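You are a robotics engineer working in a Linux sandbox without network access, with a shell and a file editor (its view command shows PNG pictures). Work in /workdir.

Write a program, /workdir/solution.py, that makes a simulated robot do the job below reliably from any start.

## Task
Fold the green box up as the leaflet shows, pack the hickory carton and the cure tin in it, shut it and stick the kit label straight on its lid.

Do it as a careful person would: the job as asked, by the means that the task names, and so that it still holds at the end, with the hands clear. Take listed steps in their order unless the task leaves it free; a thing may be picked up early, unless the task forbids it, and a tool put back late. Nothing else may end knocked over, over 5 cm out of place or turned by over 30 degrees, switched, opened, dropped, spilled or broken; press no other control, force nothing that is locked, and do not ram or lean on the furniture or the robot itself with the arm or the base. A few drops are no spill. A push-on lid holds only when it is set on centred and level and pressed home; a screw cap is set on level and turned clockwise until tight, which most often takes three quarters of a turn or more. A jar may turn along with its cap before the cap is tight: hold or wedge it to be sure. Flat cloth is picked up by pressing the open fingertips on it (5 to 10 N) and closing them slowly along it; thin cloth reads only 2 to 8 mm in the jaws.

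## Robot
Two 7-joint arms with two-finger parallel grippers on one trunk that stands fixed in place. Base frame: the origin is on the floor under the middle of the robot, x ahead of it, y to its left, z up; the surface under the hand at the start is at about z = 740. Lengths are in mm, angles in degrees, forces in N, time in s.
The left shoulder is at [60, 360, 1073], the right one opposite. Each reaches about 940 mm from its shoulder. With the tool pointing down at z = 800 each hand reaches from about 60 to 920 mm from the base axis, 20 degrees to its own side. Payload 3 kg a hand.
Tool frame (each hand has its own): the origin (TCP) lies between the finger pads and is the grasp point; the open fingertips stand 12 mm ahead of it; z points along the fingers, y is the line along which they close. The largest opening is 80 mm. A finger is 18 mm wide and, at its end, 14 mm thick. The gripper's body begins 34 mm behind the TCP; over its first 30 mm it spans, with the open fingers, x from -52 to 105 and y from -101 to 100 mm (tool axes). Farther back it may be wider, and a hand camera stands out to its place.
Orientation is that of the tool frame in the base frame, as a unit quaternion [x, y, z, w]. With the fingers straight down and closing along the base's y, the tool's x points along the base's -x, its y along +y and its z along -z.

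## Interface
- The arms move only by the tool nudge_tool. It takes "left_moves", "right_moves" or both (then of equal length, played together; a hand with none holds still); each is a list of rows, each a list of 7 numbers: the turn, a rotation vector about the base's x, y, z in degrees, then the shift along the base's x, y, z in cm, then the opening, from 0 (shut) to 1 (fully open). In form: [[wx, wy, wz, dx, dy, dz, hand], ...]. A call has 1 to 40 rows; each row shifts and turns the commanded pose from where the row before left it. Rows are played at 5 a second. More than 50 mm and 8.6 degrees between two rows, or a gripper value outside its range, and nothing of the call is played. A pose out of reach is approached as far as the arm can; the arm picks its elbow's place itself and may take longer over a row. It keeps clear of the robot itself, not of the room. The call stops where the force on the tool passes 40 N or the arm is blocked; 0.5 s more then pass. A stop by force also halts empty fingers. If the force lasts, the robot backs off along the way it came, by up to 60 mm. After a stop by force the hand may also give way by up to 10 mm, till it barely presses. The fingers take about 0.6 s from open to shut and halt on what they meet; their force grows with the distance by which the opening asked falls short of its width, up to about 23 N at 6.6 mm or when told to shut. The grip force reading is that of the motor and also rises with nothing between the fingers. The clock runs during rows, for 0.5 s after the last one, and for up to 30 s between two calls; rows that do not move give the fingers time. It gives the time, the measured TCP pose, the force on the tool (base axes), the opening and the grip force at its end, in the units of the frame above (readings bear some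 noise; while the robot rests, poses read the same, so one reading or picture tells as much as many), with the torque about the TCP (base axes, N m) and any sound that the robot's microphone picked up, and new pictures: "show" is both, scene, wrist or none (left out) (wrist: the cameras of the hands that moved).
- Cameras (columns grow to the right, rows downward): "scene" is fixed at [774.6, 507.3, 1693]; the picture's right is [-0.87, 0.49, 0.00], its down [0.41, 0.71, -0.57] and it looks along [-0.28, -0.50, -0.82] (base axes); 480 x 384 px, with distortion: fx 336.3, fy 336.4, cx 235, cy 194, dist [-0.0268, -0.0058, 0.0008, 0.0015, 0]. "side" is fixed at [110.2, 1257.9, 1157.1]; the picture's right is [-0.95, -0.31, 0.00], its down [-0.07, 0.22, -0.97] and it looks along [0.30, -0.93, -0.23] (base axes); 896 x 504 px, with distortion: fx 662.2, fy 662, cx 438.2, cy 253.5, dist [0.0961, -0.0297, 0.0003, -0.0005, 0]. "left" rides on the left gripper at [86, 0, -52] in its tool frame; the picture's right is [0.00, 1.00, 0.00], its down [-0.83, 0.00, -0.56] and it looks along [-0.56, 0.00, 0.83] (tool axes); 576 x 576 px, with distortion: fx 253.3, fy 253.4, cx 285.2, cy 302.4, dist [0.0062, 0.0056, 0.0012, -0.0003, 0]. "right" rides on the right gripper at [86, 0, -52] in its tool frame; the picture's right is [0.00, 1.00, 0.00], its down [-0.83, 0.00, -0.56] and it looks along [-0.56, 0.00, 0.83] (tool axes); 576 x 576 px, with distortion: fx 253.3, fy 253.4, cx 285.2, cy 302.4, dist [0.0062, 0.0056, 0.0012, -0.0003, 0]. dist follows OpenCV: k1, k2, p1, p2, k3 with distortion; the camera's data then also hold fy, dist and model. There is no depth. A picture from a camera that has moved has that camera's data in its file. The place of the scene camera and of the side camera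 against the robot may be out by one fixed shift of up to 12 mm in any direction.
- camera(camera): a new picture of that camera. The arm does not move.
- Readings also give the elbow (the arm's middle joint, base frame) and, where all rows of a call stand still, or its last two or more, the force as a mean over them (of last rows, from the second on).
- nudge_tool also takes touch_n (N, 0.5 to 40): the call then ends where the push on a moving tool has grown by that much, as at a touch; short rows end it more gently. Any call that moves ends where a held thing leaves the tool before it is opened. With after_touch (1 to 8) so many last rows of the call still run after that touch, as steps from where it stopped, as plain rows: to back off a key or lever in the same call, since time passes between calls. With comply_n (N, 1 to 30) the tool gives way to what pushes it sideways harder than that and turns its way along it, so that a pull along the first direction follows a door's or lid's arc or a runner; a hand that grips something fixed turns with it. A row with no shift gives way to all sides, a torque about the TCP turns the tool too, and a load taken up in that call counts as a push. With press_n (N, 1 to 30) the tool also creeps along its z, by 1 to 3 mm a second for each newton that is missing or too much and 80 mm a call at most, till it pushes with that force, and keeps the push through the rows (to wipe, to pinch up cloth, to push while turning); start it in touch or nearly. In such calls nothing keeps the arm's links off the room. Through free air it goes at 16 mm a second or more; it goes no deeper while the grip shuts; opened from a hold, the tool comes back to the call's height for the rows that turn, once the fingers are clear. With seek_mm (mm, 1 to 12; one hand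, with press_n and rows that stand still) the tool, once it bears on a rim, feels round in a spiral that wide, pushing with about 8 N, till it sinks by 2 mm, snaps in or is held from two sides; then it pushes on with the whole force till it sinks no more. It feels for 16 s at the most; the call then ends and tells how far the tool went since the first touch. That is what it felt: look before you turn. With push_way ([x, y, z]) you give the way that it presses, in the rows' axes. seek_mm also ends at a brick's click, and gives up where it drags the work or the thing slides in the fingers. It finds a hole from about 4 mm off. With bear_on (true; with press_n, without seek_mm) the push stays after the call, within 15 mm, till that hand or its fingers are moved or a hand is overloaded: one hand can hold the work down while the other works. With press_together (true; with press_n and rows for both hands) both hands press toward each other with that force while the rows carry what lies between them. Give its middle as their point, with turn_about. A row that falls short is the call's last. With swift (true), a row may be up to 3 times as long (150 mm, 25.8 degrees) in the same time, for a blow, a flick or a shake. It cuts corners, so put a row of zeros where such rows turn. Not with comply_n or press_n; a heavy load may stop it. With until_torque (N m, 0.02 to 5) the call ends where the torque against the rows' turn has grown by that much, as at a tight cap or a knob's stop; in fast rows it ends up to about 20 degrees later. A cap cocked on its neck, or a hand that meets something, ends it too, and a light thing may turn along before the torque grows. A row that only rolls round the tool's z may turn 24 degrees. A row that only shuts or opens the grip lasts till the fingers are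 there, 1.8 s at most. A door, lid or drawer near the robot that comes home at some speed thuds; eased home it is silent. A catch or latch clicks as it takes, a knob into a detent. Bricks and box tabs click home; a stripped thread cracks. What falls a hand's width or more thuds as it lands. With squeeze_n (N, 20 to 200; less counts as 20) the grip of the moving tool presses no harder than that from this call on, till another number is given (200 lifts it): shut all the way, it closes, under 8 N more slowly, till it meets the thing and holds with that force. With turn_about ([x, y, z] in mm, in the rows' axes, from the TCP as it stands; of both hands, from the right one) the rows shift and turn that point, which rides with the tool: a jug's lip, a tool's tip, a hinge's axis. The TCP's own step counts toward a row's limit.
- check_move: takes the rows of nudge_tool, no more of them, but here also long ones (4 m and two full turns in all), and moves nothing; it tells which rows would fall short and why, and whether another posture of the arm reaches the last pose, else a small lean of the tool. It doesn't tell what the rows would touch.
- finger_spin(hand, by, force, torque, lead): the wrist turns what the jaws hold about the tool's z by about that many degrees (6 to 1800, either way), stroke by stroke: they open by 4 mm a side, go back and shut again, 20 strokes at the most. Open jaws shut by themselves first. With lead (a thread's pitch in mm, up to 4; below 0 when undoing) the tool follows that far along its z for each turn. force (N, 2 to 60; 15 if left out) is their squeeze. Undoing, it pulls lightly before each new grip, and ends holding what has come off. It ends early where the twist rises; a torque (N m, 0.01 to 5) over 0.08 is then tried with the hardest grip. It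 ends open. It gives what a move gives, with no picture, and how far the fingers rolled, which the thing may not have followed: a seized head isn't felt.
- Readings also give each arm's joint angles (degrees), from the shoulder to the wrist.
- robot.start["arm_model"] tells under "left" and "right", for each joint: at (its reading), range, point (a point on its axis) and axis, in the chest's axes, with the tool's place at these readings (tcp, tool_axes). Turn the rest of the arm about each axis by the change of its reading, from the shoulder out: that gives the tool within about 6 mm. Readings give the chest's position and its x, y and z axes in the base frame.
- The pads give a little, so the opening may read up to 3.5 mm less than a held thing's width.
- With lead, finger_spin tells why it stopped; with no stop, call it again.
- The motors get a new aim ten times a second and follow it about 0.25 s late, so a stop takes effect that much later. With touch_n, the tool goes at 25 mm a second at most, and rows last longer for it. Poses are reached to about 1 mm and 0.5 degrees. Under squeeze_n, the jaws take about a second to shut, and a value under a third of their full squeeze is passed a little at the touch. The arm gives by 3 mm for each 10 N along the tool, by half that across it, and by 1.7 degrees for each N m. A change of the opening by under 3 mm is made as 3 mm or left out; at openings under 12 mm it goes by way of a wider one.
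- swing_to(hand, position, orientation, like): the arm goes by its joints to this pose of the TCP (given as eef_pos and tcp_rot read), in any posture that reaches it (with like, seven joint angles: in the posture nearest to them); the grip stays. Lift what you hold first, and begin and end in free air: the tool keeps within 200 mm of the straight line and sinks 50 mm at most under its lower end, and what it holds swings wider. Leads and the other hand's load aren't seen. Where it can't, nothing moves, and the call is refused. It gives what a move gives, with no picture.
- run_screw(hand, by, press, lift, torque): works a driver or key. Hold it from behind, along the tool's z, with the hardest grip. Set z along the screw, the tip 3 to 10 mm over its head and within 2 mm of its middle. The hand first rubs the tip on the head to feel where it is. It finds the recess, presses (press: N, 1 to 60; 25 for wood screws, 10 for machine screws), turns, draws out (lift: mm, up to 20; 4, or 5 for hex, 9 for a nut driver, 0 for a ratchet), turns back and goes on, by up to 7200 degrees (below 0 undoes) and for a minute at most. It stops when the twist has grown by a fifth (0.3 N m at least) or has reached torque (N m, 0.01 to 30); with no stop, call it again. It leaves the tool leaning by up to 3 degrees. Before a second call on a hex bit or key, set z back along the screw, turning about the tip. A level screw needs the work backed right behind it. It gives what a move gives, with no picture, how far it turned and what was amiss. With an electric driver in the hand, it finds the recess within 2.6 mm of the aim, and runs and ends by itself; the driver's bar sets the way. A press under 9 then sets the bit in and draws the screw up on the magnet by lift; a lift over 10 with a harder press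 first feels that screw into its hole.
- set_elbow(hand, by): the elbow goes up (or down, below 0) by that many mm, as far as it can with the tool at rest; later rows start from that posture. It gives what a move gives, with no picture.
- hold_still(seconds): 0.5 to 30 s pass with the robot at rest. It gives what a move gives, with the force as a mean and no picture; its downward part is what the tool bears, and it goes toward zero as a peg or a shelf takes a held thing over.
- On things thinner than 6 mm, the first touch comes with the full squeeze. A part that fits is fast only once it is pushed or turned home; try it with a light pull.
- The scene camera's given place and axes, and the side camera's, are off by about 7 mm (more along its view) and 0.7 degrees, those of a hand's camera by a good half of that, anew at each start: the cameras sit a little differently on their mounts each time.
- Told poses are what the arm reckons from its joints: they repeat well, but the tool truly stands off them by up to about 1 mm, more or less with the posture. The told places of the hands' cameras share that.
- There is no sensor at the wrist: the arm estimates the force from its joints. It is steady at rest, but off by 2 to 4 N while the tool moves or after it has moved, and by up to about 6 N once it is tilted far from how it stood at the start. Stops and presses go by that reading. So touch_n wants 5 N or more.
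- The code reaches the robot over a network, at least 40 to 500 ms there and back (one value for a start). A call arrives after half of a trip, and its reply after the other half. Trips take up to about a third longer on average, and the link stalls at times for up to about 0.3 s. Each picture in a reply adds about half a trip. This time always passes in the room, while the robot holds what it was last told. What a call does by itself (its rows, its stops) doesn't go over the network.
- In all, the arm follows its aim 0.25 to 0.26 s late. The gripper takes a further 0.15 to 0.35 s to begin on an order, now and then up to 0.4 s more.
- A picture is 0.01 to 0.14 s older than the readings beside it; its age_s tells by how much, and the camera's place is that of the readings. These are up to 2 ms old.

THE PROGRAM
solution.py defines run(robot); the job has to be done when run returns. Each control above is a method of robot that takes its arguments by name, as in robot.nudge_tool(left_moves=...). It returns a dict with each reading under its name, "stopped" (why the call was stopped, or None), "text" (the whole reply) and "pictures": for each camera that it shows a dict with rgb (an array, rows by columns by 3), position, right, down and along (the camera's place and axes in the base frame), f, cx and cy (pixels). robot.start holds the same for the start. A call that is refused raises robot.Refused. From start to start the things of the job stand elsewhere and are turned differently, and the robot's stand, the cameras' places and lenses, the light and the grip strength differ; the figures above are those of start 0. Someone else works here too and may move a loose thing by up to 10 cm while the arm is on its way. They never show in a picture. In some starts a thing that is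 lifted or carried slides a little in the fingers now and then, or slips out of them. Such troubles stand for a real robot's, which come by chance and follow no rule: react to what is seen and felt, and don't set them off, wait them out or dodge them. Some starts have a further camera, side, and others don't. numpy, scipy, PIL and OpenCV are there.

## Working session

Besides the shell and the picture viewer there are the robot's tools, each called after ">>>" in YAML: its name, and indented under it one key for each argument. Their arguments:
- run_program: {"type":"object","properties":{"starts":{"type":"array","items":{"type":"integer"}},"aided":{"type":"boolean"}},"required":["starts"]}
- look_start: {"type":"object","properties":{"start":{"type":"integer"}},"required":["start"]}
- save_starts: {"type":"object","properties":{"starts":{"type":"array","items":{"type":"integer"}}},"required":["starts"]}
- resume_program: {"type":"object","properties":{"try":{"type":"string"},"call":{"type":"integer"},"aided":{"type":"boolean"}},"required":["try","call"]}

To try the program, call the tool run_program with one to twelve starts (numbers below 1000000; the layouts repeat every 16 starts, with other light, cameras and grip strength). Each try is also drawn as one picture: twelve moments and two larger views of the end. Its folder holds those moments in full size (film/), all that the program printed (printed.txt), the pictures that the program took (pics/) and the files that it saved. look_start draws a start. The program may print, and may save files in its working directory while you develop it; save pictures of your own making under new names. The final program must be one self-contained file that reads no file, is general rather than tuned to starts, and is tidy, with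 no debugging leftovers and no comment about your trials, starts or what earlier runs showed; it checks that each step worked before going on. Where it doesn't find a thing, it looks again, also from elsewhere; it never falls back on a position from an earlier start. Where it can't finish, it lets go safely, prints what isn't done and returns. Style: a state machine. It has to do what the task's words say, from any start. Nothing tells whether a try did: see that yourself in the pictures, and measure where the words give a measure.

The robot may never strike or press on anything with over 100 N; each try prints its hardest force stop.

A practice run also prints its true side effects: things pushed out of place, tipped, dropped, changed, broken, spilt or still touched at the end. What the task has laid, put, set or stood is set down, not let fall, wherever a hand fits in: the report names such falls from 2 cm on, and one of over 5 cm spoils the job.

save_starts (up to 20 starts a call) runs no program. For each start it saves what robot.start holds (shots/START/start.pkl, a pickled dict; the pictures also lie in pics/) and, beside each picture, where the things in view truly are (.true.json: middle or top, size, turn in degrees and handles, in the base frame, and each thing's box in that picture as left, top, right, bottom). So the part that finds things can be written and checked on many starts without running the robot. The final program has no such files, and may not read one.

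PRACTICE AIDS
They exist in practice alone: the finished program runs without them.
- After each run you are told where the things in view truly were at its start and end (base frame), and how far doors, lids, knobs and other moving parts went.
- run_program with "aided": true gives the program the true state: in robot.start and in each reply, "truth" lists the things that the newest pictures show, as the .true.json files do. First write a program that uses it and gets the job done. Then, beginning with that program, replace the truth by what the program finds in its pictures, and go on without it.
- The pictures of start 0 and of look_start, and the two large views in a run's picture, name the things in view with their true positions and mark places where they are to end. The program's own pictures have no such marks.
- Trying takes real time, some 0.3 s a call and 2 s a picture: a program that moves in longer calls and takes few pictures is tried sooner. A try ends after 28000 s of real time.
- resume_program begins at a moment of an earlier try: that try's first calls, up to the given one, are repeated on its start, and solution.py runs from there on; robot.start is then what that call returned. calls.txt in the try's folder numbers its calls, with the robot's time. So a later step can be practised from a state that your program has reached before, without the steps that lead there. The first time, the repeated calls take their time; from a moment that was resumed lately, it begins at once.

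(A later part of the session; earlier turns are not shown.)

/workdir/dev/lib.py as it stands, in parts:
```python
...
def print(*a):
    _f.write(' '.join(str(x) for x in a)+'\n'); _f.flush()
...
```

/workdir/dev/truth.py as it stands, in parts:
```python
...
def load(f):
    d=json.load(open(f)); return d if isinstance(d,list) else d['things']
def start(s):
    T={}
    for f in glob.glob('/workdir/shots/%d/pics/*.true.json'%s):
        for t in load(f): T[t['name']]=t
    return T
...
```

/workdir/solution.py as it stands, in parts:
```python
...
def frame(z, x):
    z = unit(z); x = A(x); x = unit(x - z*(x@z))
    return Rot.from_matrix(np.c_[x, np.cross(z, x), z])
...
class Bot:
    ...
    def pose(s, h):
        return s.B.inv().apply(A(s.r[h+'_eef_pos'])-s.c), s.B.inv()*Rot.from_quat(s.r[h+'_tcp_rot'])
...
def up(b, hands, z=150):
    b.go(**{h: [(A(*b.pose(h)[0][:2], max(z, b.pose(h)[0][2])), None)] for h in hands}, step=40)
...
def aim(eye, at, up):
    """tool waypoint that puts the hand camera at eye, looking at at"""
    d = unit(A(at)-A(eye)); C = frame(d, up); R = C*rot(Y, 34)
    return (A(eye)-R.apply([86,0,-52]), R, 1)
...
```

View /workdir/tmp/a.png

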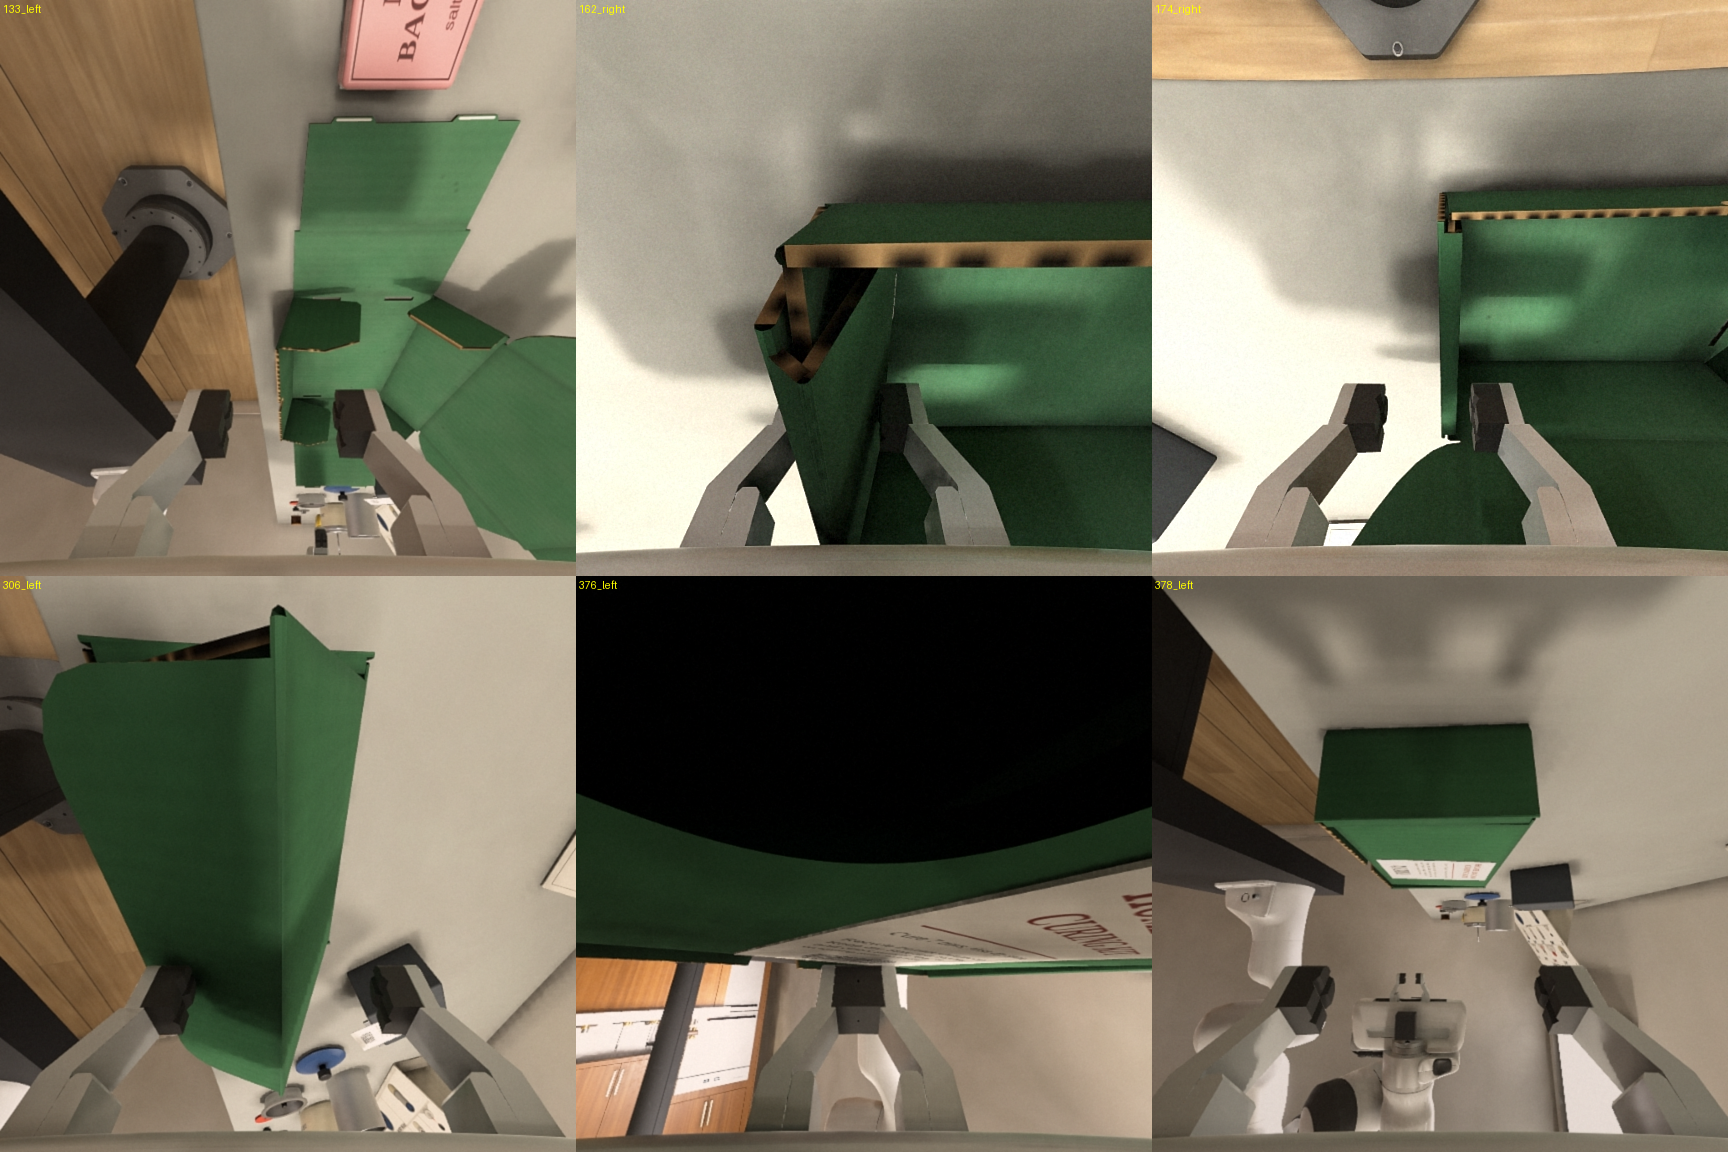

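>>> save_starts:
  starts: [16,17,18,19,20,21,22,23,24,25,26,27,28,29,30,31,32,45,61,77]

```text
shots/16: start.pkl, pics/000_scene.true.json, pics/000_right.true.json, pics/000_left.true.json, pics/000_side.true.json
shots/17: start.pkl, pics/000_scene.true.json, pics/000_right.true.json, pics/000_left.true.json, pics/000_side.true.json
shots/18: start.pkl, pics/000_scene.true.json, pics/000_right.true.json, pics/000_left.true.json, pics/000_side.true.json
shots/19: start.pkl, pics/000_scene.true.json, pics/000_right.true.json, pics/000_left.true.json, pics/000_side.true.json
shots/20: start.pkl, pics/000_scene.true.json, pics/000_right.true.json, pics/000_left.true.json, pics/000_side.true.json
shots/21: start.pkl, pics/000_scene.true.json, pics/000_right.true.json, pics/000_left.true.json, pics/000_side.true.json
shots/22: start.pkl, pics/000_scene.true.json, pics/000_right.true.json, pics/000_left.true.json, pics/000_side.true.json
shots/23: start.pkl, pics/000_scene.true.json, pics/000_right.true.json, pics/000_left.true.json, pics/000_side.true.json
shots/24: start.pkl, pics/000_scene.true.json, pics/000_right.true.json, pics/000_left.true.json, pics/000_side.true.json
shots/25: start.pkl, pics/000_scene.true.json, pics/000_right.true.json, pics/000_left.true.json, pics/000_side.true.json
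shots/26: start.pkl, pics/000_scene.true.json, pics/000_right.true.json, pics/000_left.true.json, pics/000_side.true.json
shots/27: start.pkl, pics/000_scene.true.json, pics/000_right.true.json, pics/000_left.true.json, pics/000_side.true.json
shots/28: start.pkl, pics/000_scene.true.json, pics/000_right.true.json, pics/000_left.true.json, pics/000_side.true.json
shots/29: start.pkl, pics/000_scene.true.json, pics/000_right.true.json, pics/000_left.true.json, pics/000_side.true.json
shots/30: start.pkl, pics/000_scene.true.json, pics/000_right.true.json, pics/000_left.true.json, pics/000_side.true.json
shots/31: start.pkl, pics/000_scene.true.json, pics/000_right.true.json, pics/000_left.true.json, pics/000_side.true.json
shots/32: start.pkl, pics/000_scene.true.json, pics/000_right.true.json, pics/000_left.true.json, pics/000_side.true.json
shots/45: start.pkl, pics/000_scene.true.json, pics/000_right.true.json, pics/000_left.true.json, pics/000_side.true.json
shots/61: start.pkl, pics/000_scene.true.json, pics/000_right.true.json, pics/000_left.true.json, pics/000_side.true.json
shots/77: start.pkl, pics/000_scene.true.json, pics/000_right.true.json, pics/000_left.true.json, pics/000_side.true.json
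```

```bash
cd /workdir; cat > tmp/t.py <<'E'
import json,glob,pickle
for k in sorted([int(d.split('/')[1]) for d in glob.glob('shots/*')], key=lambda k:(k%16,k)):
    T={}
    for f in glob.glob('shots/%d/pics/*.true.json'%k):
        for t in json.load(open(f))['things']: T[t['name']]=t
    s=pickle.load(open('shots/%d/start.pkl'%k,'rb'))
    g=lambda n:'%s %s'%(' '.join('%d'%v for v in T[n]['centre']),int(T[n]['yaw'])) if n in T else '-'
    print(k,'|',g('green box'),T['green box']['size'][:2],'|',g('hickory carton'),'|',g('cure tin'),'|',g('kit label'),'|',[int(v) for v in s['left_eef_pos']],[int(v) for v in s['right_eef_pos']])
print({n for n in T if 'green box' not in n})
E
python3 tmp/t.py
```

```text
0 | 406 74 741 -97 [216.0, 133.0] | 616 306 750 -112 | 514 432 750 -70 | 393 -383 815 -61 | [499, 425, 1002] [594, -116, 999]
16 | 406 74 741 -97 [216.0, 133.0] | 616 306 750 -112 | 514 433 750 -70 | 393 -382 815 -61 | [469, 334, 1076] [538, -123, 1008]
32 | 406 74 741 -97 [216.0, 133.0] | 616 306 750 -112 | 514 433 750 -70 | 393 -382 815 -61 | [597, 335, 990] [497, -140, 1001]
1 | 488 8 741 -87 [216.0, 133.0] | 673 294 750 -88 | 503 460 750 -61 | 603 -306 815 -118 | [443, 307, 1049] [642, -208, 1066]
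17 | 488 8 741 -87 [216.0, 133.0] | 673 294 750 -88 | 503 460 750 -61 | 603 -306 815 -118 | [584, 341, 986] [612, -204, 1031]
2 | 398 124 741 -126 [216.0, 133.0] | 592 424 750 120 | 334 430 750 -97 | 327 -272 815 -113 | [484, 411, 1025] [572, 34, 1005]
18 | 398 124 741 -126 [216.0, 133.0] | 592 424 750 120 | 334 430 750 -97 | 327 -272 815 -113 | [429, 402, 1033] [578, 35, 1034]
3 | 435 110 741 -120 [216.0, 133.0] | 671 349 750 -95 | 385 348 750 67 | 498 -247 815 -116 | [511, 388, 1036] [603, -129, 1027]
19 | 435 110 741 -120 [216.0, 133.0] | 671 350 750 -95 | 385 348 750 67 | 498 -247 815 -116 | [400, 365, 1007] [513, -18, 987]
4 | 593 122 742 172 [216.0, 133.0] | 726 368 750 84 | 550 325 750 117 | 553 -361 815 -128 | [521, 350, 991] [628, -159, 1076]
20 | 593 121 742 172 [216.0, 133.0] | 726 368 750 84 | 550 325 750 117 | 552 -361 815 -128 | [435, 282, 1026] [496, -134, 1085]
5 | 469 20 741 -125 [216.0, 133.0] | 438 367 750 -105 | 692 287 750 -97 | 367 -332 815 -78 | [458, 297, 998] [580, -169, 1034]
21 | 469 20 741 -125 [216.0, 133.0] | 438 367 750 -105 | 692 287 750 -97 | 367 -332 815 -78 | [531, 249, 995] [642, -172, 995]
6 | 520 25 741 -56 [216.0, 133.0] | 563 283 752 -85 | 508 396 750 -11 | 519 -405 815 -93 | [553, 336, 1000] [668, -178, 1051]
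22 | 520 25 741 -56 [216.0, 133.0] | 563 283 752 -85 | 508 396 750 -11 | 519 -405 815 -93 | [453, 245, 1021] [579, -175, 982]
7 | 492 143 742 -93 [216.0, 133.0] | 733 451 750 -71 | 520 408 752 -25 | 486 -283 815 -123 | [450, 442, 1002] [598, -39, 1006]
23 | 492 143 742 -93 [216.0, 133.0] | 733 451 750 -71 | 520 408 752 -25 | 486 -283 815 -123 | [521, 460, 1042] [583, -95, 989]
8 | 512 53 741 -118 [216.0, 133.0] | 766 357 750 112 | 594 391 750 48 | 685 -276 815 -65 | [422, 304, 1000] [479, -74, 981]
24 | 512 53 741 -118 [216.0, 133.0] | 766 357 750 112 | 595 391 750 48 | 685 -277 815 -65 | [584, 383, 1016] [622, -122, 1026]
9 | 527 -30 742 -64 [216.0, 133.0] | 655 326 750 -121 | 513 360 750 60 | 452 -319 815 -111 | [604, 304, 1064] [659, -225, 991]
25 | 527 -30 742 -64 [216.0, 133.0] | 655 326 750 -121 | 513 360 750 60 | 452 -319 815 -111 | [555, 233, 1024] [553, -135, 1005]
10 | 510 -61 741 -108 [216.0, 133.0] | 703 317 750 -80 | 487 320 750 86 | 633 -425 815 -74 | [499, 227, 1061] [533, -186, 1065]
26 | 510 -61 741 -108 [216.0, 133.0] | 703 317 750 -80 | 487 320 750 86 | 633 -425 815 -74 | [608, 262, 1009] [557, -197, 1075]
11 | 464 -93 741 -114 [216.0, 133.0] | 402 269 750 119 | 523 375 750 -172 | 452 -461 815 -85 | [552, 270, 991] [582, -245, 1007]
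27 | 464 -93 741 -114 [216.0, 133.0] | 402 269 750 119 | 523 375 750 -172 | 452 -461 815 -85 | [479, 216, 1004] [565, -318, 1030]
12 | 722 80 742 70 [216.0, 133.0] | 671 468 750 157 | 503 339 750 119 | 699 -276 815 -54 | [411, 326, 978] [664, -191, 1019]
28 | 722 80 742 70 [216.0, 133.0] | 671 468 750 157 | 503 339 750 119 | 699 -276 815 -54 | [579, 340, 1044] [595, -155, 1018]
13 | 557 101 741 -84 [216.0, 133.0] | 721 413 750 -80 | 501 439 750 119 | 673 -256 815 -63 | [455, 333, 1063] [556, -85, 985]
29 | 557 101 741 -84 [216.0, 133.0] | 721 413 750 -80 | 501 439 750 119 | 673 -256 815 -63 | [441, 308, 1069] [515, -105, 1076]
45 | 557 101 741 -84 [216.0, 133.0] | 721 413 750 -80 | 501 439 750 119 | 673 -256 815 -63 | [486, 319, 983] [482, -45, 1037]
61 | 557 100 741 -84 [216.0, 133.0] | 721 413 750 -80 | 501 439 750 119 | 673 -256 815 -63 | [476, 327, 1008] [408, -33, 1083]
77 | 557 101 741 -84 [216.0, 133.0] | 721 413 750 -80 | 501 439 750 119 | 673 -256 815 -63 | [467, 348, 1017] [483, -45, 1033]
14 | 633 55 742 105 [216.0, 133.0] | 707 597 750 52 | 572 352 750 -81 | 566 -254 815 -58 | [531, 333, 1059] [677, -157, 1002]
30 | 633 55 742 105 [216.0, 133.0] | 707 597 750 52 | 572 352 750 -81 | 566 -254 815 -58 | [527, 373, 985] [405, -62, 1080]
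15 | 512 -95 742 81 [216.0, 133.0] | 476 314 750 -141 | 389 196 750 -91 | 573 -451 815 -89 | [597, 149, 1039] [556, -222, 1005]
31 | 512 -95 742 81 [216.0, 133.0] | 476 314 750 -141 | 389 196 750 -91 | 573 -451 815 -89 | [531, 186, 1041] [616, -297, 1061]
{'kit label', 'hickory carton', 'cure tin', 'label feeder'}
```

```bash
mkdir -p /workdir/src; cd /workdir; cat > src/a_core.py <<'E'
"""Fold a roll-end mailer box, pack it, shut it and label it with two arms.

Lengths are in mm and angles in degrees. Heights count from the table top. The box frame has its
origin in the middle of the floor, u to the right, v toward the lid and z up.
"""
from collections import namedtuple

import cv2
import numpy as np
from scipy import ndimage
from scipy.spatial.transform import Rotation

TABLE_Z = 740.0
LEFT, RIGHT = -1, 1
SIDES = (LEFT, RIGHT)
HAND = {LEFT: "left", RIGHT: "right"}
X, Y, Z = np.eye(3)


class Trouble(Exception):
    """A step did not go as planned; it may be tried again."""


# ---------------------------------------------------------------- geometry

def vec(*values):
    return np.array(values, float)


def sin(angle):
    return np.sin(np.radians(angle))


def cos(angle):
    return np.cos(np.radians(angle))


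def wrap(angle, period=360):
    return (angle + period / 2) % period - period / 2


def unit(v):
    return v / np.maximum(np.linalg.norm(v, axis=-1, keepdims=True), 1e-9)


def rot(axis, angle):
    return Rotation.from_rotvec(axis * angle, degrees=True)


def placed(pose, points):
    """Points of the frame pose = (x, y, yaw) in table coordinates."""
    return rot(Z, pose[2]).apply(points) + vec(pose[0], pose[1], 0)


def local(pose, points):
    """Table points in the frame pose = (x, y, yaw)."""
    return rot(Z, -pose[2]).apply(points - vec(pose[0], pose[1], 0))


def upright(heading):
    """Fingers straight down, the hand camera standing out toward heading (0 is +x or +u)."""
    return rot(Z, heading) * rot(X, 180)


TABLE = vec(0, 0, 0)
OUTWARD = upright(0)       # right hand: camera away from the box, jaws along v
FORWARD = upright(-90)     # camera before the box, jaws along u

# A waypoint: the middle of the fingertips, the tool's turn and the jaw gap. None keeps the last.
Way = namedtuple("Way", "tip turn gap", defaults=(None, None, None))
STILL = Way()


def way(tip, turn, gap=None, spot=(0, 0, 0)):
    """The waypoint that puts spot (tool axes, from the middle of the fingertips) at tip."""
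    return Way(vec(*tip) - turn.apply(spot), turn, gap)


def jaws(gap):
    return Way(gap=gap)


def moved(w, *shift):
    return w._replace(tip=w.tip + vec(*shift))


def drawn_back(w, distance):
    return w._replace(tip=w.tip - w.turn.apply(Z) * distance)


def swung(w, pivot, axis, angle):
    turn = rot(axis, angle)
    return Way(pivot + turn.apply(w.tip - pivot), turn * w.turn, w.gap)


def mirrored(side, w):
    """Waypoints are written for the right side of the box; this gives them for either side."""
    if side == RIGHT or w.tip is None:
        return w
    turn = np.diag([-1, 1, 1]) @ w.turn.as_matrix() @ np.diag([1, -1, 1])
    return Way(w.tip * vec(-1, 1, 1), Rotation.from_matrix(turn), w.gap)


# ---------------------------------------------------------------- arms

class Arms:
    """Both arms, moved through waypoints that are given in self.frame."""

    TIP = 12.0  # the fingertips stand this far ahead of the tool's origin

    def __init__(self, robot):
        self.robot = robot
        self.reading = robot.start
        self.frame = TABLE
        self.asked_gap = {side: min(80.0, self.gap(side)) for side in SIDES}
        self.aim = dict.fromkeys(SIDES)

    def gap(self, side):
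        return self.reading[HAND[side] + "_finger_gap"]

    def force(self, side):
        return rot(Z, -self.frame[2]).apply(self.reading[HAND[side] + "_force"])

    def on_table(self, side):
        turn = Rotation.from_quat(self.reading[HAND[side] + "_tcp_rot"])
        tip = vec(*self.reading[HAND[side] + "_eef_pos"]) + turn.apply(Z) * self.TIP - Z * TABLE_Z
        return Way(tip, turn, self.gap(side))

    def at(self, side):
        """Where the hand is, as a waypoint."""
        tip, turn, _ = self.on_table(side)
        return Way(local(self.frame, tip), rot(Z, -self.frame[2]) * turn)

    def _rows(self, paths, step, angle, loaded):
        """Rows for each hand, and the waypoint in table coordinates at which each ends."""
        now = {}
        for side in paths:
            start = self.aim[side] if loaded and self.aim[side] else self.on_table(side)
            now[side] = start._replace(gap=self.asked_gap[side])
        rows = {side: [] for side in paths}
        for index in range(max(map(len, paths.values()))):
            legs, count = {}, 1
            for side, path in paths.items():
                w, old = path[min(index, len(path) - 1)], now[side]
                new = now[side] = Way(
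                    old.tip if w.tip is None else placed(self.frame, w.tip),
                    old.turn if w.turn is None else rot(Z, self.frame[2]) * w.turn,
                    old.gap if w.gap is None else float(np.clip(w.gap, 0, 80)))
                shift = new.tip - old.tip - (new.turn.apply(Z) - old.turn.apply(Z)) * self.TIP
                twist = (new.turn * old.turn.inv()).as_rotvec(degrees=True)
                legs[side] = np.r_[twist, shift / 10]
                count = max(count, int(np.ceil(max(np.linalg.norm(shift) / step,
                                                   np.linalg.norm(twist) / angle))))
            for side, leg in legs.items():
                rows[side] += [[*map(float, leg / count), now[side].gap / 80]] * count
        return rows, now

    def both(self, paths, step=30, angle=7, loaded=False, **options):
        """Play {side: waypoints} together. Gives True where the move ended at an asked touch.

        A loaded hand goes on from its last aim, not from where the load has pushed it.
        """
        rows, ends = self._rows(paths, step, angle, loaded)
        total = len(next(iter(rows.values())))
        self.aim.update(dict.fromkeys(paths))
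        for first in range(0, total, 40):
            part = {HAND[side] + "_moves": r[first:first + 40] for side, r in rows.items()}
            extra = {k: v for k, v in options.items() if k != "show" or first + 40 >= total}
            try:
                self.reading = self.robot.nudge_tool(**part, **extra)
            except self.robot.Refused as refusal:
                raise Trouble(f"move refused: {refusal}") from refusal
            for side in paths:
                self.asked_gap[side] = 80 * part[HAND[side] + "_moves"][-1][6]
            stopped = self.reading["stopped"]
            if stopped and "as much as was asked" in stopped:
                return True
            if stopped or "out of reach" in self.reading["text"]:
                raise Trouble(stopped or "out of reach")
        if "press_n" not in options:
            self.aim.update(ends)
        return False

    def one(self, side, path, **options):
        return self.both({side: path}, **options)

    def sided(self, side, path, **options):
        """Play a path that is written for the right hand with either hand, mirrored."""
        return self.one(side, [mirrored(side, w) for w in path], **options)

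    def press(self, side, force, rows=4, **options):
        self.one(side, [STILL] * rows, press_n=force, push_way=[0, 0, -1], **options)

    def can_reach(self, side, path):
        rows, _ = self._rows({side: path}, 1000, 90, False)
        try:
            reply = self.robot.check_move(**{HAND[side] + "_moves": rows[side]})
        except self.robot.Refused:
            return False
        return "every row is in reach" in reply["text"]
E
cat > dev/x_survey.py <<'E'
import pickle
def run(robot):
    a = Arms(robot); out = []
    def keep():
        r = a.reading; out.append({k: v for k, v in r.items() if k != 'arm_model'})
    keep()
    for (l, lh), (r, rh) in ((((400,300),180), ((400,-150),180)), (((540,330),90), ((540,-100),120)), (((540,260),180), ((540,-150),195)), (((540,200),270), ((540,-200),270))):
        show = lh != 180 or l[0] == 400
        a.both({LEFT: [way((*l,300), upright(lh), 80)]+[STILL]*2*show, RIGHT: [way((*r,300), upright(rh), 80)]+[STILL]*2*show], }, step=45, angle=8.4, **({'show': 'wrist'} if show else {}))
        if show: keep()
    pickle.dump(out, open('survey.pkl', 'wb'))
E
cat src/a_core.py dev/x_survey.py > solution.py; python3 -m py_compile solution.py
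```

```text
  File "solution.py", line 209
    a.both({LEFT: [way((*l,300), upright(lh), 80)]+[STILL]*2*show, RIGHT: [way((*r,300), upright(rh), 80)]+[STILL]*2*show], }, step=45, angle=8.4, **({'show': 'wrist'} if show else {}))
                                                                                                                         ^
SyntaxError: closing parenthesis ']' does not match opening parenthesis '{'
```

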